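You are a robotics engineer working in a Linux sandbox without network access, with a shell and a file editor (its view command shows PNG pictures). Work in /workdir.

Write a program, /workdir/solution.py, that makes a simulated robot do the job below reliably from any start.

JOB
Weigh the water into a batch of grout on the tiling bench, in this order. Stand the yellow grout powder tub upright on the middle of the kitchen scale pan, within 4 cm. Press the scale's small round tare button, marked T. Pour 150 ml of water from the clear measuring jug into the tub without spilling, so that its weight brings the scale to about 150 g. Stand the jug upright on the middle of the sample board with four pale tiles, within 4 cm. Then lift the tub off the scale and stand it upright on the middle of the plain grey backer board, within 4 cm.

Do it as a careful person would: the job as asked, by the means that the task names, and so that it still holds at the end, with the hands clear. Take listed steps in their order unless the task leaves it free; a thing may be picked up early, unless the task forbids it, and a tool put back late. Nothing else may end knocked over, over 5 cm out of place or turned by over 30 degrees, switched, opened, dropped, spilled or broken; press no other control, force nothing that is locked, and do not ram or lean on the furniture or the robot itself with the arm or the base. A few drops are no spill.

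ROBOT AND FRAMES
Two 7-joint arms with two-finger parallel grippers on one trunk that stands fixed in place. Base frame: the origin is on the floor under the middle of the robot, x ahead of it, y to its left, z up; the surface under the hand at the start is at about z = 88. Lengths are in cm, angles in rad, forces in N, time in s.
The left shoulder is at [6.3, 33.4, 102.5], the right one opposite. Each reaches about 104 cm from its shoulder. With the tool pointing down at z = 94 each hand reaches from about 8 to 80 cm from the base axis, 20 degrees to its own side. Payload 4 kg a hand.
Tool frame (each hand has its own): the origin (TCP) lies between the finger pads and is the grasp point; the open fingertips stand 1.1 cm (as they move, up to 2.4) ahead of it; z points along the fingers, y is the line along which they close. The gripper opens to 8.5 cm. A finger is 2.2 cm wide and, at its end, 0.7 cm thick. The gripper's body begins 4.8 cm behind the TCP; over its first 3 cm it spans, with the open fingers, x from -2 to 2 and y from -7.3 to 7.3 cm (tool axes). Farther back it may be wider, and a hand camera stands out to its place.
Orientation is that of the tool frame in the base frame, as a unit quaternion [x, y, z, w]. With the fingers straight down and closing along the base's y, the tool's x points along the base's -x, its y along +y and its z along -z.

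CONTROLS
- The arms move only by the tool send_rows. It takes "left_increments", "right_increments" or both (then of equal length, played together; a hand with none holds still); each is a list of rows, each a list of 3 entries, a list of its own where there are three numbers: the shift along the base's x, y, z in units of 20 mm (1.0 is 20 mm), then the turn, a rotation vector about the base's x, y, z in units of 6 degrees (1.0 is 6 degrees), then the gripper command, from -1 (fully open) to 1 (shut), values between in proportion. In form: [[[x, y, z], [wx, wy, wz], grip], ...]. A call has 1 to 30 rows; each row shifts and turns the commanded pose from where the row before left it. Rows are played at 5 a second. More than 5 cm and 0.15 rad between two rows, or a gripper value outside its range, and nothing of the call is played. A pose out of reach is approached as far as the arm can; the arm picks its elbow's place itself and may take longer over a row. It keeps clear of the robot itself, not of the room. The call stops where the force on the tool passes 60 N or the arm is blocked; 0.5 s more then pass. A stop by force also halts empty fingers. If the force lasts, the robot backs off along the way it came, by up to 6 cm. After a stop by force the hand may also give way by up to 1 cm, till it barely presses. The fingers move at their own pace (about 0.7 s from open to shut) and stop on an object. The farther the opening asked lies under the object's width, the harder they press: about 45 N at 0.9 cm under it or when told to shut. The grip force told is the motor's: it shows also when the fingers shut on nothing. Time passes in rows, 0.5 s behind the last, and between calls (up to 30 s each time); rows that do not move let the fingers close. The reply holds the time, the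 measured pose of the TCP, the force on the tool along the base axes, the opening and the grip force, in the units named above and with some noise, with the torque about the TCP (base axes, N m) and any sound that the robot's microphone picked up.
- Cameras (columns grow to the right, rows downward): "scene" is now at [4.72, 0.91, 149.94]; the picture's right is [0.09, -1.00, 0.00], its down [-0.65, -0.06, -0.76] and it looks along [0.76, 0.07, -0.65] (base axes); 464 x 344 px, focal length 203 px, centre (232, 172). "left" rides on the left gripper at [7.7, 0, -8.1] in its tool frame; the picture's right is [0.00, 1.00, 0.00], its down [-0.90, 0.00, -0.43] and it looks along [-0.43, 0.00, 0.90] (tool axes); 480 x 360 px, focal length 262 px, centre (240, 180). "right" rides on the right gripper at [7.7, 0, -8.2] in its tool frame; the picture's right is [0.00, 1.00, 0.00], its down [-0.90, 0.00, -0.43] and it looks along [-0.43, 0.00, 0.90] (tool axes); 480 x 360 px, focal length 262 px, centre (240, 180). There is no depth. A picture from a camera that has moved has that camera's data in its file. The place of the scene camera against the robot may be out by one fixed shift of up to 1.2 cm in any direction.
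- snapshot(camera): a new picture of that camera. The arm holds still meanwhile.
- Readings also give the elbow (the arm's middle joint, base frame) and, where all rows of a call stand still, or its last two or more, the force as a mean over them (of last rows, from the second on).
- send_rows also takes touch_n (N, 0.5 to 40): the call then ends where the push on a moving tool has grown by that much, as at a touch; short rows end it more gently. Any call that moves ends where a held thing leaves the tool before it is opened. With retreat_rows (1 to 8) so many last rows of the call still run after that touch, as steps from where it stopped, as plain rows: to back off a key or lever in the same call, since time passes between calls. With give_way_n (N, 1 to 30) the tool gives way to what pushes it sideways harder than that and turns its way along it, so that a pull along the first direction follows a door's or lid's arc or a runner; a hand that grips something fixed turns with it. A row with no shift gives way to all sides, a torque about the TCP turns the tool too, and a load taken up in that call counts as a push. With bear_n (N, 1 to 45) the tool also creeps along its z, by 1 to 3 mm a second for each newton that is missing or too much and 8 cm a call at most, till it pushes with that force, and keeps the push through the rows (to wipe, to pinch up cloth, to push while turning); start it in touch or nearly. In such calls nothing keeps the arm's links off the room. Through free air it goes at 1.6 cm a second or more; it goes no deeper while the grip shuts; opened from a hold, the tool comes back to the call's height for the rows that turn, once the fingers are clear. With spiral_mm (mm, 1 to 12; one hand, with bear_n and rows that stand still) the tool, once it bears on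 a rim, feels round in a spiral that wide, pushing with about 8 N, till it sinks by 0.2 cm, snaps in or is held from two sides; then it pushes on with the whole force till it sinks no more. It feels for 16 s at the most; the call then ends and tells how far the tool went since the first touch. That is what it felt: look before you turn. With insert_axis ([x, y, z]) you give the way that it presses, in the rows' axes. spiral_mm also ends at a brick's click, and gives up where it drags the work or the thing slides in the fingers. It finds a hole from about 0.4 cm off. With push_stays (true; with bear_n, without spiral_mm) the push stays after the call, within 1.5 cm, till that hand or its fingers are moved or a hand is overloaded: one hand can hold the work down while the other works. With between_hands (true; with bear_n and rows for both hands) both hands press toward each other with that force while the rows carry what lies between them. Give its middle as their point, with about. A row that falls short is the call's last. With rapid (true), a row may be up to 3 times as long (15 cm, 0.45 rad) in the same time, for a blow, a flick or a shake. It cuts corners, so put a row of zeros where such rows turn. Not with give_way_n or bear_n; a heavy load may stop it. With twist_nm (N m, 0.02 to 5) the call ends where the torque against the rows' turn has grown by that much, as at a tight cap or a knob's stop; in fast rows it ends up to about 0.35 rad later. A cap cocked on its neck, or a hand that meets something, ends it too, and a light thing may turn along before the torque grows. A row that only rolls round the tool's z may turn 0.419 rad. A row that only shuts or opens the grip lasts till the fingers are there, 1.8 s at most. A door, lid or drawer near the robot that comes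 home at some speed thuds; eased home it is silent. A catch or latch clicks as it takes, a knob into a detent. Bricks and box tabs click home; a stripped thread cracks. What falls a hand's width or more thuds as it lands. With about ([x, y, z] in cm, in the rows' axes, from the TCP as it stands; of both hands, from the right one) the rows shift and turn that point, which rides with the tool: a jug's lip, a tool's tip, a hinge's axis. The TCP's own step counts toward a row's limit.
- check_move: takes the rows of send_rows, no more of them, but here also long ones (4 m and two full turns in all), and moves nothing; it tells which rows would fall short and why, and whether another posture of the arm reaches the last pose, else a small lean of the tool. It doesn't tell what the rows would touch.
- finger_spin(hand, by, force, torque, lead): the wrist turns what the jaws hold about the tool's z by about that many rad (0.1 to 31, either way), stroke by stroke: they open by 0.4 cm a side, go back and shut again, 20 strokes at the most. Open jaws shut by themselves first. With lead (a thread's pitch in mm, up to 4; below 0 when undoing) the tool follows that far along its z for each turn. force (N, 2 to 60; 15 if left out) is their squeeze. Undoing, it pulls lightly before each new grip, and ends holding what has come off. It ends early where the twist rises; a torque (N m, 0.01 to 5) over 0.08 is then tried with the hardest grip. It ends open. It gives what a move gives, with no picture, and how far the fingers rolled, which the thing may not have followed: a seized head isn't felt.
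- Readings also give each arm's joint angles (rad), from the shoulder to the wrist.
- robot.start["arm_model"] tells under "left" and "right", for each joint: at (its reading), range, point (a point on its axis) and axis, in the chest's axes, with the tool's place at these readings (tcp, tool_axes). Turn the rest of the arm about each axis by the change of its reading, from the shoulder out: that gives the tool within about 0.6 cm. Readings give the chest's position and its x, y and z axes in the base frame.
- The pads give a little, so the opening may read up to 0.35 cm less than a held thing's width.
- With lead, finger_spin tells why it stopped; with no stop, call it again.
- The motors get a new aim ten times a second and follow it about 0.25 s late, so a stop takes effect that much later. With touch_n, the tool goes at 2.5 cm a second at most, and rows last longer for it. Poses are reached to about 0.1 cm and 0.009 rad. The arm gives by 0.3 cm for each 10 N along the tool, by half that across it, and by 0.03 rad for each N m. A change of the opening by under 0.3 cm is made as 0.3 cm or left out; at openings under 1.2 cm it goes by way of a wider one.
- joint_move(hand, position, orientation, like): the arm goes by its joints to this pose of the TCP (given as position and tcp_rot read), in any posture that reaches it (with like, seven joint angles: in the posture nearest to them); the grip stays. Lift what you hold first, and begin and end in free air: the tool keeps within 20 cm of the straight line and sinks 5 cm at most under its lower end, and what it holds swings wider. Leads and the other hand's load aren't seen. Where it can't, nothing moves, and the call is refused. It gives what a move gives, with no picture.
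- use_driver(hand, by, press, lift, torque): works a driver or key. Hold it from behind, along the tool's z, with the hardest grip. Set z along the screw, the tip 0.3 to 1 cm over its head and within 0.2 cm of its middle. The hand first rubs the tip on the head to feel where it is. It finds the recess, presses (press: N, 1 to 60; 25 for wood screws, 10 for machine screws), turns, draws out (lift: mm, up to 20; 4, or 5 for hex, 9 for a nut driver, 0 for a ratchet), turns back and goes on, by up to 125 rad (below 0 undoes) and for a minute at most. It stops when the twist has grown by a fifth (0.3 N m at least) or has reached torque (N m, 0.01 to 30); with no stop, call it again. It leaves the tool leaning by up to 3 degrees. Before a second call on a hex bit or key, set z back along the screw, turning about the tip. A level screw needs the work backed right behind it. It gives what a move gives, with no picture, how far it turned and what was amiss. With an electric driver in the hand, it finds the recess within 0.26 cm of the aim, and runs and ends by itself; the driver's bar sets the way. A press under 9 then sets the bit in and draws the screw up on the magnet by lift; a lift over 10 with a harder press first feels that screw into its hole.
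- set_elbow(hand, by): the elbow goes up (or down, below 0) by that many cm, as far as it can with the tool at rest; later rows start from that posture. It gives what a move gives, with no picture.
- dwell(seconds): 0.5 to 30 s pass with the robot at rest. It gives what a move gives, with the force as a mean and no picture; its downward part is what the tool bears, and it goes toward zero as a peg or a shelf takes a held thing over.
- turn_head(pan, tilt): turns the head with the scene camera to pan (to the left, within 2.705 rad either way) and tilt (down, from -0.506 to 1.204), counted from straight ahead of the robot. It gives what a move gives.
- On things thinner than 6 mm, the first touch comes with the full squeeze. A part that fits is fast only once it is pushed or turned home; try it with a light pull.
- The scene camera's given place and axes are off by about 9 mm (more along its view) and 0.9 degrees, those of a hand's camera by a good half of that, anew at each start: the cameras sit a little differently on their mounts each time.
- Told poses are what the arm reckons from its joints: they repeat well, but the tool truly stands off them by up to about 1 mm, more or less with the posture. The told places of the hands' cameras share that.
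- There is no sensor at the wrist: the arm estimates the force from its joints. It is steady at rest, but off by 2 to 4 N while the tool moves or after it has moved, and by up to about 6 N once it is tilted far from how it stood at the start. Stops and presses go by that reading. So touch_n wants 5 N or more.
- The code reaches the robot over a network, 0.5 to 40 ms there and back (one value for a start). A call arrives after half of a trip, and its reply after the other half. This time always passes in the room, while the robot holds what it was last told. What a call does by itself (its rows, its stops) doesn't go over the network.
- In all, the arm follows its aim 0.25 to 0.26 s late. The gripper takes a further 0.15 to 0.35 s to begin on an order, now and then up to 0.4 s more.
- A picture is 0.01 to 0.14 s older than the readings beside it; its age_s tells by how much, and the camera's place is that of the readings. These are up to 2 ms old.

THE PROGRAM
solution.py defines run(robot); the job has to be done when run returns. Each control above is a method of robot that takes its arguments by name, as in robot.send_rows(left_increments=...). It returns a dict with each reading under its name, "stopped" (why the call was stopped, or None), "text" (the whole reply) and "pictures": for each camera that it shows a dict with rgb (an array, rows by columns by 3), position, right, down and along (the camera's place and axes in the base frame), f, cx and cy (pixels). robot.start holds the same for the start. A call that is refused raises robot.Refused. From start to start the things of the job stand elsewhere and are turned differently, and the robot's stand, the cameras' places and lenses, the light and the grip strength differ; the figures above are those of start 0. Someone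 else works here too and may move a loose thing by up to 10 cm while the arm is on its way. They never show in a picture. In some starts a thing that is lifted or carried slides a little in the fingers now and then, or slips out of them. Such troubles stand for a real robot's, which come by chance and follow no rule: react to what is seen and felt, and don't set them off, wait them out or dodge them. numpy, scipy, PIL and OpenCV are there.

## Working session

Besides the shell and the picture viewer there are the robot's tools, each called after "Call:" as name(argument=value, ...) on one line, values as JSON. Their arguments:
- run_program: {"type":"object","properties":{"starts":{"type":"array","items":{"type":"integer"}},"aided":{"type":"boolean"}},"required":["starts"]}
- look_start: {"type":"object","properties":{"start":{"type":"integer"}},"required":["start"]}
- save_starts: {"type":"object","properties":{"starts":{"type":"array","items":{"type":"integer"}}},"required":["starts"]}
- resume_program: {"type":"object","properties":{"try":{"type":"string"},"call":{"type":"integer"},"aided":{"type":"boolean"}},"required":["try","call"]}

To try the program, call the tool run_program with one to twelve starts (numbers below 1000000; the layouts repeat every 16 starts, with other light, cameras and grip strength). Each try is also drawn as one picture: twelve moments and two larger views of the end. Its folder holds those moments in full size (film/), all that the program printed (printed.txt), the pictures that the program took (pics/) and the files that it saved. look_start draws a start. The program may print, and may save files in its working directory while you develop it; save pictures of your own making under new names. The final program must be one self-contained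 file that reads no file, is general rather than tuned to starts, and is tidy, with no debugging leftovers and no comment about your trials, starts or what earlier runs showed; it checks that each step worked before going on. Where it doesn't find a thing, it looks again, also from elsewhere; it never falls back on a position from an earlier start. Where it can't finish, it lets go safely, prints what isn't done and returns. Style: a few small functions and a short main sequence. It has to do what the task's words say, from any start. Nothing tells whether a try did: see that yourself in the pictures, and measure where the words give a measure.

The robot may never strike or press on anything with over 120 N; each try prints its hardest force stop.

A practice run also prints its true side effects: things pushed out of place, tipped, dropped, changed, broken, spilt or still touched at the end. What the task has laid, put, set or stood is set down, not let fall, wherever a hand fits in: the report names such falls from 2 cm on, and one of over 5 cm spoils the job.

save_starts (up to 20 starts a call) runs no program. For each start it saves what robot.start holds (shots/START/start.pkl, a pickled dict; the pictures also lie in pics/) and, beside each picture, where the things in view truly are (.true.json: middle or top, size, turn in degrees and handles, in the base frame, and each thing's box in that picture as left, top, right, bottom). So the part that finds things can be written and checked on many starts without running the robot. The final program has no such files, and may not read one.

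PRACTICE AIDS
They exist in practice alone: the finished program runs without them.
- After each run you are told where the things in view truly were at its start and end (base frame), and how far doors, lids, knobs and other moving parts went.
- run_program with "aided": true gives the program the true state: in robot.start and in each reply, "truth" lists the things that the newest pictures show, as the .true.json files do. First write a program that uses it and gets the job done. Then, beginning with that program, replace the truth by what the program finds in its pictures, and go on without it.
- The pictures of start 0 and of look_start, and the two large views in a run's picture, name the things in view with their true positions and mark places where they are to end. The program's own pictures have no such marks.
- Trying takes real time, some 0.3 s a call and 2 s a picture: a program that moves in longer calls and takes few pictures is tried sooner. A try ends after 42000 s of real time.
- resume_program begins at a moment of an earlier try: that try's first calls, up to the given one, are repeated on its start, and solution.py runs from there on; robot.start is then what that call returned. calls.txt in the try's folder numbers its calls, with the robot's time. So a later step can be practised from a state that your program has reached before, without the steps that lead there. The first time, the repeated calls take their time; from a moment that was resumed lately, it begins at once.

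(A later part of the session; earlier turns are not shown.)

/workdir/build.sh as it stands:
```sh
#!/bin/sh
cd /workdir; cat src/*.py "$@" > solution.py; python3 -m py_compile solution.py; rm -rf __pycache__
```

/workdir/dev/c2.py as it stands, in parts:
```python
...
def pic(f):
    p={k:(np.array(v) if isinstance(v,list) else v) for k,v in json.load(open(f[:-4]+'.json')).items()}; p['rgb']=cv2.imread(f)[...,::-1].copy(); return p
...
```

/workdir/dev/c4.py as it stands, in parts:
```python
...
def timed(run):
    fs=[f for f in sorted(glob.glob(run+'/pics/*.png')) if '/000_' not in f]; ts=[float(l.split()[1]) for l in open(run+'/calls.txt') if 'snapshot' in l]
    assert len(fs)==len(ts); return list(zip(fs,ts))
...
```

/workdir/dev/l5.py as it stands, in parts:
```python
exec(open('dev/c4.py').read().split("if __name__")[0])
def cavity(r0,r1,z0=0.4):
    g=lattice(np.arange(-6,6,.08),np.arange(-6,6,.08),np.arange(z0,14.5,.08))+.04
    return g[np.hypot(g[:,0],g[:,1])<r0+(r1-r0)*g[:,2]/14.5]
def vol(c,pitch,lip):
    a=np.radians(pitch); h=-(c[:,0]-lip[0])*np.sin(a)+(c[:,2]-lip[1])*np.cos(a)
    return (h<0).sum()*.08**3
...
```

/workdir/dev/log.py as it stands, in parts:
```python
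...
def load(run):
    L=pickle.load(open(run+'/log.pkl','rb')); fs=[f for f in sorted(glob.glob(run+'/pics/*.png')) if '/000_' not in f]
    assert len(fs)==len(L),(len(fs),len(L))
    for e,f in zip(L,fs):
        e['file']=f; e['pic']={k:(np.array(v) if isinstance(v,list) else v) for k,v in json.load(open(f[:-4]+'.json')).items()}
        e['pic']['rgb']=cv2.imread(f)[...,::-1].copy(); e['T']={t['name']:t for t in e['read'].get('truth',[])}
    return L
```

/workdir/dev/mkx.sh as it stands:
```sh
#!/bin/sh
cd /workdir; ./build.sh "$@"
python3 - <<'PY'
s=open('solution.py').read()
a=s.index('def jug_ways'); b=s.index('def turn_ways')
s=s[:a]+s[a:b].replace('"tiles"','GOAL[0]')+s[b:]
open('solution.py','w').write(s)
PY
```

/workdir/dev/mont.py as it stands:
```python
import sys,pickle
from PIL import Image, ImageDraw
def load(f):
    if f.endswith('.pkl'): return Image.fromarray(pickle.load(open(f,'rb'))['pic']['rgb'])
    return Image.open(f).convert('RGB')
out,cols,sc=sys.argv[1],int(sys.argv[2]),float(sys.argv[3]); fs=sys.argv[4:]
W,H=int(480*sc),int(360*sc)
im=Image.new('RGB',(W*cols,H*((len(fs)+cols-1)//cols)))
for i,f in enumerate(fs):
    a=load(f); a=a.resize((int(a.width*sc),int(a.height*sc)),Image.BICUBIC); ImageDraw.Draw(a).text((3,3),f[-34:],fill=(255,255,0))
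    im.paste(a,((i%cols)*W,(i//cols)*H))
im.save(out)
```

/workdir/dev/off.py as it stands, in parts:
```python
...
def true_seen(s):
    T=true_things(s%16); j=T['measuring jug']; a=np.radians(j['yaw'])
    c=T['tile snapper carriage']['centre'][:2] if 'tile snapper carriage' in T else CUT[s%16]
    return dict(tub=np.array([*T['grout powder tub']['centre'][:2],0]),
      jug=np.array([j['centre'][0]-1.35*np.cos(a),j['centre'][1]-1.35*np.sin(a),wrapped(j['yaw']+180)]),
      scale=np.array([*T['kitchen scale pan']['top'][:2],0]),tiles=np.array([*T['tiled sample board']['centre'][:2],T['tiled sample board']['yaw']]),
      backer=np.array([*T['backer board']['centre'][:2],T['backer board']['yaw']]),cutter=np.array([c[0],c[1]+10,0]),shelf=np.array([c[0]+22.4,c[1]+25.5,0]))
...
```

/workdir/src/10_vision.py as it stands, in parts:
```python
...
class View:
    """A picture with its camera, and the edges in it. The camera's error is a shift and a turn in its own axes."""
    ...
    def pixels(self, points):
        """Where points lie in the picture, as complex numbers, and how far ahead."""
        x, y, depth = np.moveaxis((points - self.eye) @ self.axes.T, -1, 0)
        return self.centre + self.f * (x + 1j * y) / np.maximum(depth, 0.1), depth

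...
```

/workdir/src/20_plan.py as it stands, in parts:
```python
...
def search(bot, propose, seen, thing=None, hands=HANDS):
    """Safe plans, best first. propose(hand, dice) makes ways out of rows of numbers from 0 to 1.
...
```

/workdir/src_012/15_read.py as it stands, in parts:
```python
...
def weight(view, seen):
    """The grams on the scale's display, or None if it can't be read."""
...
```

Call:
run_program(starts=[4,6,7,8,10,12], aided=true)

```text
start 4: the program ran to its end; ended at 702 s after 459 calls; force stops 0; side effects: none; picture: runs/017_start4/film.png
truly, at the start (base frame, cm): grout powder tub middle [76.2, 1.4, 94.0], turned 38.0 degrees; kitchen scale pan top [42.4, -16.9, 89.8], turned -90.0 degrees; kitchen scale tare button middle [32.0, -22.4, 89.9], slid to -0.0 (shut 0.0, open 0.2); measuring jug middle [38.8, 5.9, 95.2], turned 12.0 degrees; tiled sample board middle [36.5, 36.5, 89.0], turned -174.0 degrees; backer board middle [70.5, -42.1, 88.6], turned -85.0 degrees; kitchen scale middle [40.6, -16.9, 88.9], turned -90.0 degrees; tile snapper carriage middle [44.6, -53.0, 100.6], slid to 0.0 (shut 0.0, open 34.5)
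truly, at the end (base frame, cm): grout powder tub middle [70.3, -42.0, 95.2], turned -134.0 degrees; kitchen scale tare button middle [32.0, -22.4, 89.9], slid to -0.0 (shut 0.0, open 0.2); measuring jug middle [43.5, -17.6, 97.0], turned -9.0 degrees; tiled sample board middle [36.5, 36.5, 89.0], turned -174.0 degrees; backer board middle [70.5, -42.1, 88.6], turned -85.0 degrees; kitchen scale middle [40.6, -16.9, 88.9], turned -90.0 degrees; grout sponge middle [37.0, 60.0, 90.5]; tile snapper carriage middle [44.6, -53.0, 100.6], slid to 0.0 (shut 0.0, open 34.5)
truly, parts that move: kitchen scale tare button slides from 0 (shut) to 2 (open) mm: -0 at the start, -0 to 1.7 on the way, -0 at the end; tile snapper carriage slides from 0 (shut) to 345 (open) mm: 0 at the start, 0 to 0 on the way, 0 at the end; scoring wheel slides from 0 (shut) to 6 (open) mm: -0 at the start, -0 to -0 on the way, -0 at the end; bottom third bits cabinet drawer slides from 0 (shut) to 125 (open) mm: 0 at the start, 0 to 0 on the way, 0 at the end; third third bits cabinet drawer slides from 0 (shut) to 125 (open) mm: 0 at the start, 0 to 0 on the way, 0 at the end; tile snapper lever turns from 0 (shut) to 32 (open) degrees: -0 at the start, -0 to -0 on the way, -0 at the end; bottom left bits cabinet drawer slides from 0 (shut) to 125 (open) mm: 0 at the start, 0 to 0 on the way, 0 at the end; bottom second bits cabinet drawer slides from 0 (shut) to 125 (open) mm: 0 at the start, 0 to 0 on the way, 0 at the end
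156s jug0 [510, 510]
286s tub [321]
The scale shows 150 g.
430s before [0, 0]
496s setback [0, 0, 0]
502s before [0, 0]
559s setback [0, 0, 0]
702s jug1 [189, 189, 189, 189]

start 6: the program ran to its end; ended at 1662 s after 905 calls; force stops 0; side effects: none; picture: runs/017_start6/film.png
truly, at the start (base frame, cm): grout powder tub middle [69.3, 20.3, 94.0], turned -4.0 degrees; kitchen scale pan top [52.4, -24.5, 89.8], turned -90.0 degrees; kitchen scale tare button middle [42.0, -30.0, 89.9], slid to -0.0 (shut 0.0, open 0.2); measuring jug middle [40.5, -4.4, 95.2], turned 178.0 degrees; tiled sample board middle [46.6, 25.5, 89.0], turned 90.0 degrees; backer board middle [77.4, -19.9, 88.6], turned 100.0 degrees; grout sponge middle [47.0, 65.0, 90.5]; kitchen scale middle [50.6, -24.5, 88.9], turned -90.0 degrees; tile snapper carriage middle [54.6, -48.0, 100.6], slid to 0.0 (shut 0.0, open 34.5)
truly, at the end (base frame, cm): grout powder tub middle [77.5, -19.7, 95.2], turned -64.0 degrees; kitchen scale tare button middle [42.1, -30.1, 89.9], slid to -0.0 (shut 0.0, open 0.2); measuring jug middle [51.4, -24.5, 97.0], turned 176.0 degrees; tiled sample board middle [46.6, 25.5, 89.0], turned 90.0 degrees; backer board middle [77.4, -19.9, 88.6], turned 100.0 degrees; kitchen scale middle [50.6, -24.5, 88.9], turned -90.0 degrees; tile snapper carriage middle [54.6, -48.0, 100.6], slid to 0.0 (shut 0.0, open 34.5); scoring wheel middle [54.6, -48.0, 94.4], slid to -0.0 (shut 0.0, open 0.6); grout sponge middle [47.0, 65.0, 90.5]
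truly, parts that move: kitchen scale tare button slides from 0 (shut) to 2 (open) mm: -0 at the start, -0 to 1.4 on the way, -0 at the end; tile snapper carriage slides from 0 (shut) to 345 (open) mm: 0 at the start, 0 to 0 on the way, 0 at the end; tile snapper lever turns from 0 (shut) to 32 (open) degrees: -0 at the start, -0 to -0 on the way, -0 at the end; scoring wheel slides from 0 (shut) to 6 (open) mm: -0 at the start, -0 to -0 on the way, -0 at the end; bottom left bits cabinet drawer slides from 0 (shut) to 125 (open) mm: 0 at the start, 0 to 0 on the way, 0 at the end; third left bits cabinet drawer slides from 0 (shut) to 125 (open) mm: 0 at the start, 0 to 0 on the way, 0 at the end; bottom second bits cabinet drawer slides from 0 (shut) to 125 (open) mm: 0 at the start, 0 to 0 on the way, 0 at the end
164s jug0 [510, 510]
296s tub [321]
FAILED add_water it is not seen to be done
1372s before [0, 0]
1439s setback [0, 0, 0]
1458s before [0, 0]
1511s setback [0, 0, 0]
1662s jug1 [188, 188, 188, 188]

start 7: the program ran to its end; ended at 723 s after 474 calls; force stops 0; side effects: none; picture: runs/017_start7/film.png
truly, at the start (base frame, cm): grout powder tub middle [63.6, 0.1, 94.0], turned -14.0 degrees; kitchen scale pan top [47.4, -26.7, 89.8], turned -90.0 degrees; kitchen scale tare button middle [37.0, -32.2, 89.9], slid to -0.0 (shut 0.0, open 0.2); measuring jug middle [38.9, -8.8, 95.2], turned 164.0 degrees; tiled sample board middle [41.6, 39.0, 89.0], turned 13.0 degrees; backer board middle [72.6, -35.5, 88.6], turned -95.0 degrees; kitchen scale middle [45.6, -26.7, 88.9], turned -90.0 degrees; tile snapper carriage middle [49.6, -48.0, 100.6], slid to 0.0 (shut 0.0, open 34.5); scoring wheel middle [49.6, -48.0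, 94.4], slid to -0.0 (shut 0.0, open 0.6)
truly, at the end (base frame, cm): grout powder tub middle [72.3, -35.5, 95.2], turned -32.0 degrees; kitchen scale tare button middle [37.0, -32.2, 89.9], slid to -0.0 (shut 0.0, open 0.2); measuring jug middle [46.3, -26.7, 97.0], turned 159.0 degrees; tiled sample board middle [41.6, 39.0, 89.0], turned 13.0 degrees; backer board middle [72.6, -35.5, 88.6], turned -95.0 degrees; kitchen scale middle [45.6, -26.7, 88.9], turned -90.0 degrees; tile snapper carriage middle [49.6, -48.0, 100.6], slid to 0.0 (shut 0.0, open 34.5); grout sponge middle [42.0, 65.0, 90.5]
truly, parts that move: kitchen scale tare button slides from 0 (shut) to 2 (open) mm: -0 at the start, -0 to 1.4 on the way, -0 at the end; tile snapper carriage slides from 0 (shut) to 345 (open) mm: 0 at the start, 0 to 0 on the way, 0 at the end; scoring wheel slides from 0 (shut) to 6 (open) mm: -0 at the start, -0 to -0 on the way, -0 at the end; tile snapper lever turns from 0 (shut) to 32 (open) degrees: -0 at the start, -0 to -0 on the way, -0 at the end; bottom left bits cabinet drawer slides from 0 (shut) to 125 (open) mm: 0 at the start, 0 to 0 on the way, 0 at the end; third left bits cabinet drawer slides from 0 (shut) to 125 (open) mm: 0 at the start, 0 to 0 on the way, 0 at the end; bottom second bits cabinet drawer slides from 0 (shut) to 125 (open) mm: 0 at the start, 0 to 0 on the way, 0 at the end; bottom third bits cabinet drawer slides from 0 (shut) to 125 (open) mm: 0 at the start, 0 to 0 on the way, 0 at the end
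151s jug0 [510, 510]
286s tub [321]
The scale shows 150 g.
430s before [0, 0]
500s setback [0, 0, 0]
506s before [0, 0]
564s setback [0, 0, 0]
723s jug1 [189, 189, 189, 189]

start 8: the program ran to its end; ended at 1761 s after 963 calls; force stops 0; side effects: none; picture: runs/017_start8/film.png
truly, at the start (base frame, cm): grout powder tub middle [83.5, 10.1, 94.0], turned 57.0 degrees; kitchen scale pan top [44.1, -23.0, 89.8], turned -90.0 degrees; kitchen scale tare button middle [33.7, -28.5, 89.9], slid to -0.0 (shut 0.0, open 0.2); measuring jug middle [38.6, -0.8, 95.2], turned -145.0 degrees; tiled sample board middle [36.9, 29.2, 89.0], turned -86.0 degrees; backer board middle [70.7, -30.0, 88.6], turned 90.0 degrees; kitchen scale middle [42.3, -23.0, 88.9], turned -90.0 degrees
truly, at the end (base frame, cm): grout powder tub middle [71.4, -30.2, 95.2], turned 4.0 degrees; kitchen scale tare button middle [33.7, -28.5, 89.9], slid to -0.0 (shut 0.0, open 0.2); measuring jug middle [45.7, -23.7, 97.0], turned 22.0 degrees; tiled sample board middle [36.9, 29.2, 89.0], turned -86.0 degrees; backer board middle [70.7, -30.0, 88.6], turned 90.0 degrees; kitchen scale middle [42.3, -23.0, 88.9], turned -90.0 degrees; grout sponge middle [42.0, 60.0, 90.5]; tile snapper carriage middle [49.6, -53.0, 100.6], slid to 0.0 (shut 0.0, open 34.5); scoring wheel middle [49.6, -53.0, 94.4], slid to -0.0 (shut 0.0, open 0.6)
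truly, parts that move: kitchen scale tare button slides from 0 (shut) to 2 (open) mm: -0 at the start, -0 to 1.5 on the way, -0 at the end; tile snapper carriage slides from 0 (shut) to 345 (open) mm: 0 at the start, 0 to 0 on the way, 0 at the end; scoring wheel slides from 0 (shut) to 6 (open) mm: -0 at the start, -0 to -0 on the way, -0 at the end; tile snapper lever turns from 0 (shut) to 32 (open) degrees: -0 at the start, -0 to -0 on the way, -0 at the end; bottom left bits cabinet drawer slides from 0 (shut) to 125 (open) mm: 0 at the start, 0 to 0 on the way, 0 at the end; third left bits cabinet drawer slides from 0 (shut) to 125 (open) mm: 0 at the start, 0 to 0 on the way, 0 at the end; bottom second bits cabinet drawer slides from 0 (shut) to 125 (open) mm: 0 at the start, 0 to 0 on the way, 0 at the end; third second bits cabinet drawer slides from 0 (shut) to 125 (open) mm: 0 at the start, 0 to 0 on the way, 0 at the end
170s jug0 [510, 510]
318s tub [321]
FAILED add_water it is not seen to be done
1436s before [0, 0]
1504s setback [0, 0, 0]
1511s before [0, 0]
1575s setback [0, 0, 0]
1761s jug1 [189, 189, 189, 189]

start 10: the program ran to its end; ended at 734 s after 473 calls; force stops 0; side effects: none; picture: runs/017_start10/film.png
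truly, at the start (base frame, cm): grout powder tub middle [73.8, -10.0, 94.0], turned -64.0 degrees; kitchen scale pan top [47.4, -34.7, 89.8], turned -90.0 degrees; kitchen scale tare button middle [37.0, -40.2, 89.9], slid to -0.0 (shut 0.0, open 0.2); measuring jug middle [48.0, -12.6, 95.2], turned 176.0 degrees; tiled sample board middle [48.2, 25.4, 89.0], turned -87.0 degrees; backer board middle [77.6, -39.2, 88.6], turned 88.0 degrees; kitchen scale middle [45.6, -34.7, 88.9], turned -90.0 degrees
truly, at the end (base frame, cm): grout powder tub middle [77.2, -38.9, 95.2], turned -125.0 degrees; kitchen scale tare button middle [37.0, -40.2, 89.9], slid to -0.0 (shut 0.0, open 0.2); measuring jug middle [46.4, -34.3, 97.0], turned 162.0 degrees; tiled sample board middle [48.2, 25.4, 89.0], turned -87.0 degrees; backer board middle [77.6, -39.2, 88.6], turned 88.0 degrees; kitchen scale middle [45.6, -34.7, 88.9], turned -90.0 degrees; tile snapper carriage middle [49.6, -58.0, 100.6], slid to 0.0 (shut 0.0, open 34.5); scoring wheel middle [49.6, -58.0, 94.4], slid to -0.0 (shut 0.0, open 0.6); grout sponge middle [42.0, 55.0, 90.5]
truly, parts that move: kitchen scale tare button slides from 0 (shut) to 2 (open) mm: -0 at the start, -0 to 1.7 on the way, -0 at the end; tile snapper carriage slides from 0 (shut) to 345 (open) mm: 0 at the start, 0 to 0 on the way, 0 at the end; scoring wheel slides from 0 (shut) to 6 (open) mm: -0 at the start, -0 to -0 on the way, -0 at the end; tile snapper lever turns from 0 (shut) to 32 (open) degrees: -0 at the start, -0 to -0 on the way, -0 at the end; bottom left bits cabinet drawer slides from 0 (shut) to 125 (open) mm: 0 at the start, 0 to 0 on the way, 0 at the end; third left bits cabinet drawer slides from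 0 (shut) to 125 (open) mm: 0 at the start, 0 to 0 on the way, 0 at the end; bottom second bits cabinet drawer slides from 0 (shut) to 125 (open) mm: 0 at the start, 0 to 0 on the way, 0 at the end
158s jug0 [510, 510]
300s tub [321]
The scale shows 150 g.
430s before [0, 0]
493s setback [0, 0, 0]
499s before [0, 0]
562s setback [0, 0, 0]
734s jug1 [189, 189, 189, 189]

start 12: the program ran to its end; ended at 704 s after 461 calls; force stops 0; side effects: none; picture: runs/017_start12/film.png
truly, at the start (base frame, cm): grout powder tub middle [82.2, 14.3, 94.0], turned 10.0 degrees; kitchen scale pan top [47.4, -12.6, 89.8], turned -90.0 degrees; kitchen scale tare button middle [37.0, -18.1, 89.9], slid to -0.0 (shut 0.0, open 0.2); measuring jug middle [43.2, 9.0, 95.2], turned -147.0 degrees; tiled sample board middle [41.6, 37.4, 89.0], turned 90.0 degrees; backer board middle [76.8, -19.0, 88.6], turned -99.0 degrees; kitchen scale middle [45.6, -12.6, 88.9], turned -90.0 degrees; tile snapper carriage middle [49.6, -48.0, 100.6], slid to 0.0 (shut 0.0, open 34.5)
truly, at the end (base frame, cm): grout powder tub middle [78.0, -18.6, 95.2], turned -56.0 degrees; kitchen scale tare button middle [37.0, -18.1, 89.9], slid to -0.0 (shut 0.0, open 0.2); measuring jug middle [46.2, -12.6, 97.0], turned 176.0 degrees; tiled sample board middle [41.6, 37.4, 89.0], turned 90.0 degrees; backer board middle [76.8, -19.0, 88.6], turned -99.0 degrees; kitchen scale middle [45.6, -12.6, 88.9], turned -90.0 degrees; tile snapper carriage middle [49.6, -48.0, 100.6], slid to 0.0 (shut 0.0, open 34.5); grout sponge middle [42.0, 65.0, 90.5]; scoring wheel middle [49.6, -48.0, 94.4], slid to -0.0 (shut 0.0, open 0.6)
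truly, parts that move: kitchen scale tare button slides from 0 (shut) to 2 (open) mm: -0 at the start, -0 to 1.2 on the way, -0 at the end; tile snapper carriage slides from 0 (shut) to 345 (open) mm: 0 at the start, 0 to 0 on the way, 0 at the end; scoring wheel slides from 0 (shut) to 6 (open) mm: -0 at the start, -0 to -0 on the way, -0 at the end; tile snapper lever turns from 0 (shut) to 32 (open) degrees: -0 at the start, -0 to -0 on the way, -0 at the end; bottom left bits cabinet drawer slides from 0 (shut) to 125 (open) mm: 0 at the start, 0 to 0 on the way, 0 at the end; third left bits cabinet drawer slides from 0 (shut) to 125 (open) mm: 0 at the start, 0 to 0 on the way, 0 at the end; bottom second bits cabinet drawer slides from 0 (shut) to 125 (open) mm: 0 at the start, 0 to 0 on the way, 0 at the end; third second bits cabinet drawer slides from 0 (shut) to 125 (open) mm: 0 at the start, 0 to 0 on the way, 0 at the end
148s jug0 [510, 510]
280s tub [321]
The scale shows 150 g.
426s before [0, 0]
496s setback [0, 0, 0]
502s before [0, 0]
564s setback [0, 0, 0]
704s jug1 [189, 189, 189, 189]
```

```bash
cd /workdir && sed -i 's/^DRY = True/DRY = False/' dev/x1.py && dev/mkx.sh dev/x1.py && grep -n "^DRY" solution.py
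```

```text
1246:DRY = False
```

Call:
run_program(starts=[4,6,7,12], aided=true)

```text
start 4: the program ran to its end; ended at 761 s after 520 calls; force stops 0; side effects: none; picture: runs/018_start4/film.png
truly, at the start (base frame, cm): grout powder tub middle [76.2, 1.4, 94.0], turned 38.0 degrees; kitchen scale pan top [42.4, -16.9, 89.8], turned -90.0 degrees; kitchen scale tare button middle [32.0, -22.4, 89.9], slid to -0.0 (shut 0.0, open 0.2); measuring jug middle [38.8, 5.9, 95.2], turned 12.0 degrees; tiled sample board middle [36.5, 36.5, 89.0], turned -174.0 degrees; backer board middle [70.5, -42.1, 88.6], turned -85.0 degrees; kitchen scale middle [40.6, -16.9, 88.9], turned -90.0 degrees; tile snapper carriage middle [44.6, -53.0, 100.6], slid to 0.0 (shut 0.0, open 34.5)
truly, at the end (base frame, cm): grout powder tub middle [70.4, -41.6, 95.2], turned -88.0 degrees; kitchen scale pan top [42.4, -16.9, 89.8], turned -90.0 degrees; kitchen scale tare button middle [32.0, -22.4, 89.9], slid to -0.0 (shut 0.0, open 0.2); measuring jug middle [43.9, -17.1, 97.0], turned -14.0 degrees; tiled sample board middle [36.5, 36.5, 89.0], turned -174.0 degrees; backer board middle [70.5, -42.1, 88.6], turned -85.0 degrees; kitchen scale middle [40.6, -16.9, 88.9], turned -90.0 degrees; grout sponge middle [37.0, 60.0, 90.5]; tile snapper carriage middle [44.6, -53.0, 100.6], slid to 0.0 (shut 0.0, open 34.5); scoring wheel middle [44.6, -53.0, 94.4], slid to -0.0 (shut 0.0, open 0.6)
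truly, parts that move: kitchen scale tare button slides from 0 (shut) to 2 (open) mm: -0 at the start, -0 to 1.7 on the way, -0 at the end; tile snapper carriage slides from 0 (shut) to 345 (open) mm: 0 at the start, 0 to 0 on the way, 0 at the end; scoring wheel slides from 0 (shut) to 6 (open) mm: -0 at the start, -0 to -0 on the way, -0 at the end; bottom third bits cabinet drawer slides from 0 (shut) to 125 (open) mm: 0 at the start, 0 to 0 on the way, 0 at the end; third third bits cabinet drawer slides from 0 (shut) to 125 (open) mm: 0 at the start, 0 to 0 on the way, 0 at the end; tile snapper lever turns from 0 (shut) to 32 (open) degrees: -0 at the start, -0 to -0 on the way, -0 at the end; bottom left bits cabinet drawer slides from 0 (shut) to 125 (open) mm: 0 at the start, 0 to 0 on the way, 0 at the end; bottom second bits cabinet drawer slides from 0 (shut) to 125 (open) mm: 0 at the start, 0 to 0 on the way, 0 at the end
157s jug0 [510, 510]
287s tub [321]
428s poured [151, 151, 151, 151]
The scale shows 1000 g, which is too much.
468s before [153, 154]
536s setback [137, 138, 138]
542s before [140, 143]
600s setback [119, 120, 121]
761s jug1 [74, 74, 74, 74]

start 6: the program ran to its end; ended at 826 s after 590 calls; force stops 0; side effects: none; picture: runs/018_start6/film.png
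truly, at the start (base frame, cm): grout powder tub middle [69.3, 20.3, 94.0], turned -4.0 degrees; kitchen scale pan top [52.4, -24.5, 89.8], turned -90.0 degrees; kitchen scale tare button middle [42.0, -30.0, 89.9], slid to -0.0 (shut 0.0, open 0.2); measuring jug middle [40.5, -4.4, 95.2], turned 178.0 degrees; tiled sample board middle [46.6, 25.5, 89.0], turned 90.0 degrees; backer board middle [77.4, -19.9, 88.6], turned 100.0 degrees; grout sponge middle [47.0, 65.0, 90.5]; kitchen scale middle [50.6, -24.5, 88.9], turned -90.0 degrees; tile snapper carriage middle [54.6, -48.0, 100.6], slid to 0.0 (shut 0.0, open 34.5)
truly, at the end (base frame, cm): grout powder tub middle [77.5, -19.7, 95.2], turned -20.0 degrees; kitchen scale pan top [52.4, -24.5, 89.8], turned -90.0 degrees; kitchen scale tare button middle [42.0, -30.0, 89.9], slid to -0.0 (shut 0.0, open 0.2); measuring jug middle [51.1, -24.2, 97.0], turned 166.0 degrees; tiled sample board middle [46.6, 25.5, 89.0], turned 90.0 degrees; backer board middle [77.4, -19.9, 88.6], turned 100.0 degrees; kitchen scale middle [50.6, -24.5, 88.9], turned -90.0 degrees; tile snapper carriage middle [54.6, -48.0, 100.6], slid to 0.0 (shut 0.0, open 34.5); scoring wheel middle [54.6, -48.0, 94.4], slid to -0.0 (shut 0.0, open 0.6); grout sponge middle [47.0, 65.0, 90.5]
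truly, parts that move: kitchen scale tare button slides from 0 (shut) to 2 (open) mm: -0 at the start, -0 to 1.4 on the way, -0 at the end; tile snapper carriage slides from 0 (shut) to 345 (open) mm: 0 at the start, 0 to 0 on the way, 0 at the end; tile snapper lever turns from 0 (shut) to 32 (open) degrees: -0 at the start, -0 to -0 on the way, -0 at the end; scoring wheel slides from 0 (shut) to 6 (open) mm: -0 at the start, -0 to -0 on the way, -0 at the end; bottom left bits cabinet drawer slides from 0 (shut) to 125 (open) mm: 0 at the start, 0 to 0 on the way, 0 at the end; third left bits cabinet drawer slides from 0 (shut) to 125 (open) mm: 0 at the start, 0 to 0 on the way, 0 at the end; bottom second bits cabinet drawer slides from 0 (shut) to 125 (open) mm: 0 at the start, 0 to 0 on the way, 0 at the end; third second bits cabinet drawer slides from 0 (shut) to 125 (open) mm: 0 at the start, 0 to 0 on the way, 0 at the end
169s jug0 [510, 510]
317s tub [321]
475s poured [347, 347, 347, 347]
The scale shows 1000 g.
501s before [347, 347]
564s setback [334, 335, 335]
572s before [333, 335]
636s setback [347, 347, 347]
826s jug1 [None, None, None, None]

start 7: the program ran to its end; ended at 751 s after 523 calls; force stops 0; side effects: none; picture: runs/018_start7/film.png
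truly, at the start (base frame, cm): grout powder tub middle [63.6, 0.1, 94.0], turned -14.0 degrees; kitchen scale pan top [47.4, -26.7, 89.8], turned -90.0 degrees; kitchen scale tare button middle [37.0, -32.2, 89.9], slid to -0.0 (shut 0.0, open 0.2); measuring jug middle [38.9, -8.8, 95.2], turned 164.0 degrees; tiled sample board middle [41.6, 39.0, 89.0], turned 13.0 degrees; backer board middle [72.6, -35.5, 88.6], turned -95.0 degrees; kitchen scale middle [45.6, -26.7, 88.9], turned -90.0 degrees; tile snapper carriage middle [49.6, -48.0, 100.6], slid to 0.0 (shut 0.0, open 34.5); scoring wheel middle [49.6, -48.0, 94.4], slid to -0.0 (shut 0.0, open 0.6)
truly, at the end (base frame, cm): grout powder tub middle [72.2, -35.7, 95.2], turned -15.0 degrees; kitchen scale pan top [47.4, -26.7, 89.8], turned -90.0 degrees; kitchen scale tare button middle [37.0, -32.2, 89.9], slid to -0.0 (shut 0.0, open 0.2); measuring jug middle [46.4, -26.2, 97.0], turned 159.0 degrees; tiled sample board middle [41.6, 39.0, 89.0], turned 13.0 degrees; backer board middle [72.6, -35.5, 88.6], turned -95.0 degrees; kitchen scale middle [45.6, -26.7, 88.9], turned -90.0 degrees; grout sponge middle [42.0, 65.0, 90.5]; corner fixing block middle [76.1, -30.4, 122.2], turned -90.0 degrees
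truly, parts that move: kitchen scale tare button slides from 0 (shut) to 2 (open) mm: -0 at the start, -0 to 1.3 on the way, -0 at the end; tile snapper carriage slides from 0 (shut) to 345 (open) mm: 0 at the start, 0 to 0 on the way, 0 at the end; scoring wheel slides from 0 (shut) to 6 (open) mm: -0 at the start, -0 to -0 on the way, -0 at the end; tile snapper lever turns from 0 (shut) to 32 (open) degrees: -0 at the start, -0 to -0 on the way, -0 at the end; bottom left bits cabinet drawer slides from 0 (shut) to 125 (open) mm: 0 at the start, 0 to 0 on the way, 0 at the end; third left bits cabinet drawer slides from 0 (shut) to 125 (open) mm: 0 at the start, 0 to 0 on the way, 0 at the end; third second bits cabinet drawer slides from 0 (shut) to 125 (open) mm: 0 at the start, 0 to 0 on the way, 0 at the end; bottom second bits cabinet drawer slides from 0 (shut) to 125 (open) mm: 0 at the start, 0 to 0 on the way, 0 at the end
153s jug0 [510, 510]
296s tub [321]
439s poured [151, 152, 151, 149]
The scale shows 1000 g, which is too much.
471s before [146, 145]
535s setback [122, 125, 124]
542s before [125, 129]
609s setback [139, 139, 141]
750s jug1 [71, 71, 71, 71]

start 12: the program ran to its end; ended at 722 s after 516 calls; force stops 0; side effects: none; picture: runs/018_start12/film.png
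truly, at the start (base frame, cm): grout powder tub middle [82.2, 14.3, 94.0], turned 10.0 degrees; kitchen scale pan top [47.4, -12.6, 89.8], turned -90.0 degrees; kitchen scale tare button middle [37.0, -18.1, 89.9], slid to -0.0 (shut 0.0, open 0.2); measuring jug middle [43.2, 9.0, 95.2], turned -147.0 degrees; tiled sample board middle [41.6, 37.4, 89.0], turned 90.0 degrees; backer board middle [76.8, -19.0, 88.6], turned -99.0 degrees; kitchen scale middle [45.6, -12.6, 88.9], turned -90.0 degrees; tile snapper carriage middle [49.6, -48.0, 100.6], slid to 0.0 (shut 0.0, open 34.5)
truly, at the end (base frame, cm): grout powder tub middle [76.8, -18.8, 95.2], turned -18.0 degrees; kitchen scale tare button middle [37.0, -18.1, 89.9], slid to -0.0 (shut 0.0, open 0.2); measuring jug middle [46.8, -13.0, 97.0], turned 176.0 degrees; tiled sample board middle [41.6, 37.4, 89.0], turned 90.0 degrees; backer board middle [76.8, -19.0, 88.6], turned -99.0 degrees; kitchen scale middle [45.6, -12.6, 88.9], turned -90.0 degrees; grout sponge middle [42.0, 65.0, 90.5]; tile snapper carriage middle [49.6, -48.0, 100.6], slid to 0.0 (shut 0.0, open 34.5); scoring wheel middle [49.6, -48.0, 94.4], slid to -0.0 (shut 0.0, open 0.6)
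truly, parts that move: kitchen scale tare button slides from 0 (shut) to 2 (open) mm: -0 at the start, -0 to 1.2 on the way, -0 at the end; tile snapper carriage slides from 0 (shut) to 345 (open) mm: 0 at the start, 0 to 0 on the way, 0 at the end; scoring wheel slides from 0 (shut) to 6 (open) mm: -0 at the start, -0 to -0 on the way, -0 at the end; tile snapper lever turns from 0 (shut) to 32 (open) degrees: -0 at the start, -0 to -0 on the way, -0 at the end; bottom left bits cabinet drawer slides from 0 (shut) to 125 (open) mm: 0 at the start, 0 to 0 on the way, 0 at the end; third left bits cabinet drawer slides from 0 (shut) to 125 (open) mm: 0 at the start, 0 to 0 on the way, 0 at the end; bottom second bits cabinet drawer slides from 0 (shut) to 125 (open) mm: 0 at the start, 0 to 0 on the way, 0 at the end
149s jug0 [510, 510]
282s tub [321]
415s poured [146, 146, 147, 146]
The scale shows 1000 g, which is too much.
444s before [140, 141]
506s setback [120, 119, 120]
512s before [120, 121]
575s setback [124, 125, 124]
722s jug1 [71, 71, 71, 71]
```

```bash
cd /workdir
cat > dev/l6.py <<'EOF'
exec(open('dev/l5.py').read().rsplit("if __name__",1)[0])
run='runs/018_start6'; T=timed(run); fs=[f for f,t in T]; cams=[f.split('_')[-1][0] for f in fs]
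groups=[list(g) for _,g in itertools.groupby(range(len(fs)),key=lambda i:cams[i])]; g=max(groups,key=len)
seen=true_seen(6); W=[weight(View(pic(fs[i]),np.zeros(6)),seen) for i in g]
pitch,grams=36,0; c=cavity(4.6,5.7)
for i,w in list(zip(g,W))[2:]:
    pitch=min(92,pitch+(2 if grams<3 else 1)); grams=w if w is not None else grams
    print(fs[i][-13:-10],f'{T[i][1]:.1f}',pitch,w,'geo',350-min(350,round(vol(c,pitch,(5.7,14.5)))),350-min(350,round(vol(c,pitch,(6.5,14.5)))))
EOF
python dev/l6.py; python dev/mont.py dev/m2.png 1 2 runs/018_start4/display.png runs/018_start6/display.png runs/018_start7/display.png runs/018_start12/display.png 2>&1 | tail -1
```

```text
284 422.2 38 0 geo 0 0
286 423.0 40 0 geo 0 0
288 423.9 42 0 geo 0 0
290 424.8 44 0 geo 0 0
292 425.8 46 0 geo 0 0
294 426.7 48 0 geo 0 0
296 427.5 50 0 geo 0 0
298 428.3 52 0 geo 0 0
300 429.3 54 0 geo 0 0
302 430.2 56 0 geo 0 0
304 431.0 58 6 geo 0 31
306 431.8 59 8 geo 0 52
308 432.7 60 11 geo 0 73
310 433.5 61 35 geo 5 93
312 434.4 62 41 geo 26 113
314 435.2 63 67 geo 46 132
316 436.1 64 96 geo 66 150
318 436.9 65 118 geo 85 168
320 437.9 66 152 geo 104 185
323 438.9 67 175 geo 123 202
325 439.9 68 199 geo 141 218
327 441.5 69 212 geo 158 233
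329 442.3 70 215 geo 175 247
331 443.1 71 229 geo 191 261
333 444.0 72 239 geo 207 274
335 444.8 73 247 geo 222 286
337 445.7 74 255 geo 237 298
339 446.5 75 260 geo 251 308
341 447.3 76 273 geo 265 318
343 448.2 77 282 geo 278 327
345 449.0 78 292 geo 290 334
347 449.9 79 299 geo 301 340
349 450.7 80 309 geo 311 345
351 451.5 81 314 geo 321 348
353 452.4 82 321 geo 330 350
355 453.2 83 330 geo 337 350
357 454.0 84 335 geo 344 350
359 455.0 85 341 geo 348 350
361 455.8 86 346 geo 350 350
363 456.6 87 352 geo 350 350
365 457.5 88 355 geo 350 350
367 458.4 89 357 geo 350 350
369 459.3 90 347 geo 350 350
371 460.2 91 347 geo 350 350
373 461.0 92 347 geo 350 350
377 463.8 92 347 geo 350 350
379 468.7 92 347 geo 350 350
381 470.9 92 347 geo 350 350
383 473.1 92 347 geo 350 350
385 475.2 92 347 geo 350 350
```

```bash
cd /workdir && cat > dev/l7.py <<'EOF'
exec(open('dev/c4.py').read().split("if __name__")[0])
out=[]
for run in sys.argv[1:]:
    seen=true_seen(int(run.split('start')[1])); T=timed(run); c=np.array([*seen['scale'][:2],95.]); row=[]
    cams=[f.split('_')[-1][0] for f,t in T]
    groups=[list(g) for _,g in itertools.groupby(range(len(T)),key=lambda i:cams[i])]; g=max(groups,key=len)
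    for i,(f,t) in enumerate(T):
        if 'scene' in f or i<g[0]-25: continue
        p=pic(f); v=View(p,np.zeros(6)); ray=v.eye-c; el=np.degrees(np.arctan2(ray[2],np.hypot(*ray[:2]))); px,d=v.pixels(c)
        if el>58 and 5<d<36 and 30<px.real<450 and 30<px.imag<330:
            s=262*8/d; M=np.array([[s/120,0,px.real-s],[0,s/120,px.imag-s]])
            im=cv2.warpAffine(p['rgb'][...,::-1].copy(),M,(240,240),flags=cv2.INTER_CUBIC|cv2.WARP_INVERSE_MAP)
            cv2.putText(im,f'{run[-2:]} {t:.0f}s{"*" if i>g[-1] else ""}',(3,16),0,0.55,(0,255,255),2); row.append(im)
    out+=(row+[np.zeros((240,240,3),np.uint8)]*8)[:8]
cv2.imwrite('dev/m2.png',np.vstack([np.hstack(out[i:i+8]) for i in range(0,len(out),8)]))
EOF
python dev/l7.py runs/018_start4 runs/018_start6 runs/018_start7 runs/018_start12
```

```text
(no output)
```

View /workdir/dev/m2.png

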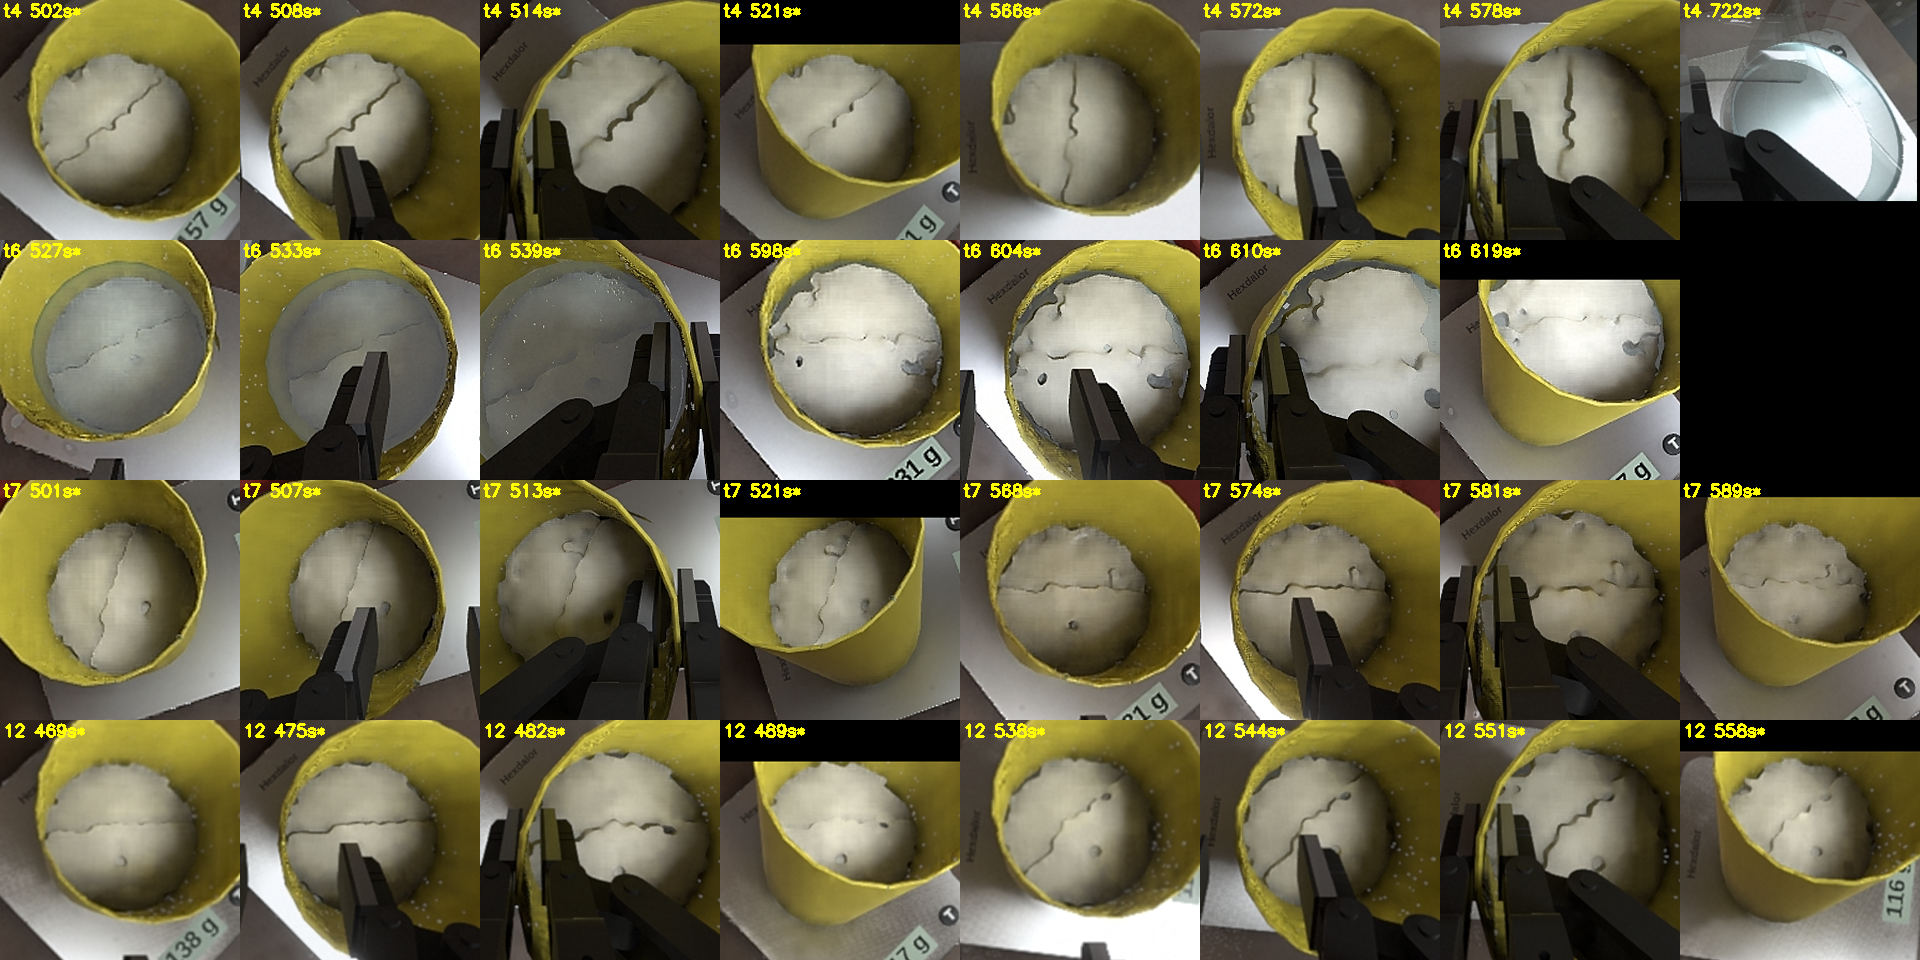

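```bash
cd /workdir && ls runs/010_start16 && cat > dev/l8.py <<'EOF'
import pickle,sys,numpy as np,re
np.set_printoptions(precision=2,suppress=True,linewidth=170)
for s in sys.argv[1:]:
    L=pickle.load(open(f'runs/010_start{s}/log.pkl','rb')); W=[l for l in open(f'runs/010_start{s}/full.txt') if 'weight' in l and 'pitch' in l]
    R=[l for l in L if 'read_scale' in l['tag'] and l['held']=='jug']
    print(s,len(R),len(W))
    for l,w in zip(R,W):
        r=l['read']; print('  ',re.search(r'\(.*?meas \S+',w).group(0),np.array(r['left_wrist_force']),np.round(r['left_moment'],3).tolist())
EOF
python dev/l8.py 16 19
for r in runs/016_* runs/018_*; do echo $r $(stat -c %y $r/pics/002_left.png | cut -c12-19) $(ls -t $r/pics | head -1 | xargs -I{} stat -c %y $r/pics/{} | cut -c12-19); done
```

```text
calls.txt
film
film.png
full.txt
log.pkl
pics
printed.txt
solution.py
16 30 30
   (183.2) weight 0 pitch 0.0 meas 0.3 [-1.8 -1.  -4.8] [0.29, 0.22, 0.17]
   (188.0) weight 0 pitch 38.0 meas 38.1 [-2.7  0.3 -6.3] [-0.15, 0.02, 0.31]
   (188.8) weight 0 pitch 40.0 meas 40.0 [-2.4 -0.5 -6.6] [-0.08, -0.06, 0.22]
   (189.6) weight 0 pitch 42.0 meas 42.1 [-3.8 -1.  -7.1] [-0.2, -0.09, 0.35]
   (190.4) weight 0 pitch 44.0 meas 44.0 [-3.2 -1.4 -6.2] [-0.09, -0.2, 0.25]
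   (191.1) weight 0 pitch 46.0 meas 46.1 [-3.6 -0.5 -6.3] [-0.24, -0.17, 0.36]
   (191.9) weight 0 pitch 48.0 meas 48.1 [-2.7 -1.3 -5.7] [-0.19, -0.12, 0.13]
   (192.9) weight 0 pitch 50.0 meas 50.1 [-1.2 -1.8 -6.3] [-0.21, -0.1, 0.06]
   (193.8) weight 0 pitch 52.0 meas 52.0 [-2.8 -1.2 -6.5] [-0.25, -0.18, 0.34]
   (194.6) weight 0 pitch 54.0 meas 54.0 [-2.7 -0.9 -5. ] [-0.1, -0.25, 0.35]
   (195.4) weight None pitch 56.0 meas 55.9 [-2.  -0.8 -5.8] [-0.28, -0.23, 0.25]
   (196.1) weight None pitch 56.0 meas 56.1 [-2.1 -0.7 -5.9] [-0.24, -0.26, 0.31]
   (196.9) weight 0 pitch 56.0 meas 56.1 [-2.1 -0.5 -5.5] [-0.21, -0.24, 0.32]
   (197.7) weight 0 pitch 58.0 meas 58.1 [-1.9 -1.6 -7.5] [-0.37, -0.06, 0.17]
   (198.5) weight 9 pitch 60.0 meas 59.7 [-2.8 -0.8 -6.8] [-0.24, -0.16, 0.37]
   (199.3) weight 22 pitch 61.0 meas 60.9 [-2.5 -1.2 -6.7] [-0.25, -0.08, 0.33]
   (200.2) weight 43 pitch 62.0 meas 62.0 [-2.8 -1.3 -6.3] [-0.17, -0.14, 0.3]
   (201.0) weight 55 pitch 63.0 meas 63.1 [-2.8 -1.2 -6.5] [-0.25, -0.22, 0.3]
   (201.8) weight 77 pitch 63.9 meas 63.8 [-3.1 -0.9 -5.5] [-0.17, -0.28, 0.37]
   (202.6) weight 100 pitch 64.4 meas 64.5 [-2.6 -1.7 -5.4] [-0.15, -0.34, 0.32]
   (203.4) weight 113 pitch 64.4 meas 64.4 [-2.6 -1.7 -5.5] [-0.18, -0.31, 0.31]
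   (204.2) weight 118 pitch 64.4 meas 64.4 [-2.5 -1.6 -5.4] [-0.17, -0.31, 0.31]
   (204.9) weight 132 pitch 64.5 meas 64.4 [-2.6 -1.8 -5.3] [-0.17, -0.32, 0.3]
   (205.7) weight 135 pitch 64.5 meas 64.4 [-2.6 -1.7 -5.2] [-0.17, -0.32, 0.31]
   (206.5) weight 140 pitch 64.5 meas 64.4 [-2.6 -1.7 -5.1] [-0.17, -0.33, 0.3]
   (207.3) weight 141 pitch 64.5 meas 64.4 [-2.6 -1.7 -5.1] [-0.17, -0.32, 0.3]
   (208.1) weight 144 pitch 64.6 meas 64.4 [-2.6 -1.7 -5.1] [-0.15, -0.33, 0.3]
   (208.9) weight 146 pitch 64.8 meas 65.0 [-2.8 -2.  -5.2] [-0.2, -0.35, 0.24]
   (211.6) weight 151 pitch 55.8 meas 56.2 [-0.9 -0.9 -4.3] [-0.15, -0.25, 0.1]
   (215.2) weight 152 pitch 0.0 meas 0.7 [-2.  -0.9 -2.2] [0.28, 0.0, 0.22]
19 27 27
   (192.6) weight 0 pitch 0.0 meas -0.2 [ 1.7  1.2 -3.7] [0.35, 0.68, -0.07]
   (197.5) weight 0 pitch 38.0 meas 37.9 [ 1.3  1.7 -5.5] [0.01, 0.17, 0.07]
   (198.3) weight 0 pitch 40.0 meas 39.9 [ 2.6  0.8 -5.3] [-0.01, 0.34, -0.16]
   (199.1) weight 0 pitch 42.0 meas 41.9 [ 2.5  1.  -5.1] [0.14, 0.36, -0.1]
   (199.9) weight 0 pitch 44.0 meas 44.1 [ 1.8  2.  -5.8] [0.03, 0.3, 0.07]
   (200.9) weight 0 pitch 46.0 meas 45.8 [ 2.3  2.2 -5.9] [-0.09, 0.35, 0.04]
   (201.7) weight 0 pitch 48.0 meas 47.9 [ 1.6  1.3 -4.4] [0.23, 0.06, 0.03]
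   (202.6) weight 0 pitch 50.0 meas 49.9 [ 2.9  1.6 -5.6] [-0.04, 0.34, -0.03]
   (203.4) weight 0 pitch 52.0 meas 52.0 [ 1.5  1.5 -4.5] [0.03, 0.11, 0.12]
   (204.2) weight 0 pitch 54.0 meas 53.9 [ 3.2  1.3 -3.8] [0.17, 0.15, -0.07]
   (205.1) weight 0 pitch 56.0 meas 55.9 [ 2.4  1.7 -5.2] [0.02, 0.35, -0.04]
   (205.9) weight 0 pitch 58.0 meas 57.8 [ 2.3  1.8 -5.8] [-0.07, 0.23, 0.17]
   (207.5) weight 24 pitch 60.0 meas 59.9 [ 2.7  2.  -6.1] [-0.05, 0.26, 0.06]
   (208.3) weight 16 pitch 61.0 meas 61.0 [ 2.5  1.3 -5.1] [-0.03, 0.26, -0.1]
   (209.1) weight 37 pitch 62.0 meas 62.1 [ 3.3  1.5 -5.8] [-0.1, 0.22, -0.15]
   (209.9) weight 58 pitch 63.0 meas 63.1 [ 3.1  1.2 -5.3] [-0.08, 0.24, -0.08]
   (210.8) weight 81 pitch 63.6 meas 63.6 [ 2.5  1.1 -4.7] [-0.03, 0.18, -0.02]
   (211.6) weight 98 pitch 64.0 meas 64.1 [ 2.2  1.5 -5. ] [0.01, 0.24, 0.13]
   (212.4) weight 118 pitch 64.1 meas 64.1 [ 2.2  1.4 -4.9] [0.01, 0.23, 0.12]
   (213.3) weight 126 pitch 64.1 meas 64.1 [ 2.2  1.4 -4.9] [0.0, 0.24, 0.12]
   (214.1) weight 133 pitch 64.1 meas 64.1 [ 2.2  1.4 -4.9] [0.0, 0.24, 0.13]
   (214.9) weight 138 pitch 64.1 meas 64.1 [ 2.1  1.3 -4.8] [0.0, 0.24, 0.12]
   (215.8) weight 141 pitch 64.1 meas 64.1 [ 2.2  1.4 -4.8] [0.0, 0.24, 0.13]
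   (216.6) weight 144 pitch 64.1 meas 64.1 [ 2.2  1.4 -4.8] [-0.01, 0.24, 0.13]
   (217.4) weight 146 pitch 64.1 meas 64.1 [ 2.1  1.5 -4.7] [0.0, 0.23, 0.14]
   (220.2) weight 148 pitch 55.1 meas 55.4 [ 2.7  1.9 -3.8] [0.02, 0.07, 0.03]
   (223.8) weight 148 pitch 0.0 meas 0.3 [ 1.3  0.9 -3.6] [0.18, 0.42, 0.08]
runs/016_start1013 00:00:00 00:00:00
runs/016_start1017 00:00:00 00:00:00
runs/016_start1018 00:00:00 00:00:00
runs/016_start1019 00:00:00 00:00:00
runs/016_start1020 00:00:00 00:00:00
runs/016_start1021 00:00:00 00:00:00
runs/016_start1022 00:00:00 00:00:00
runs/016_start1023 00:00:00 00:00:00
runs/016_start1024 00:00:00 00:00:00
runs/016_start1025 00:00:00 00:00:00
runs/016_start1026 00:00:00 00:00:00
runs/016_start1027 00:00:00 00:00:00
runs/018_start12 00:00:00 00:00:00
runs/018_start4 00:00:00 00:00:00
runs/018_start6 00:00:00 00:00:00
runs/018_start7 00:00:00 00:00:00
```

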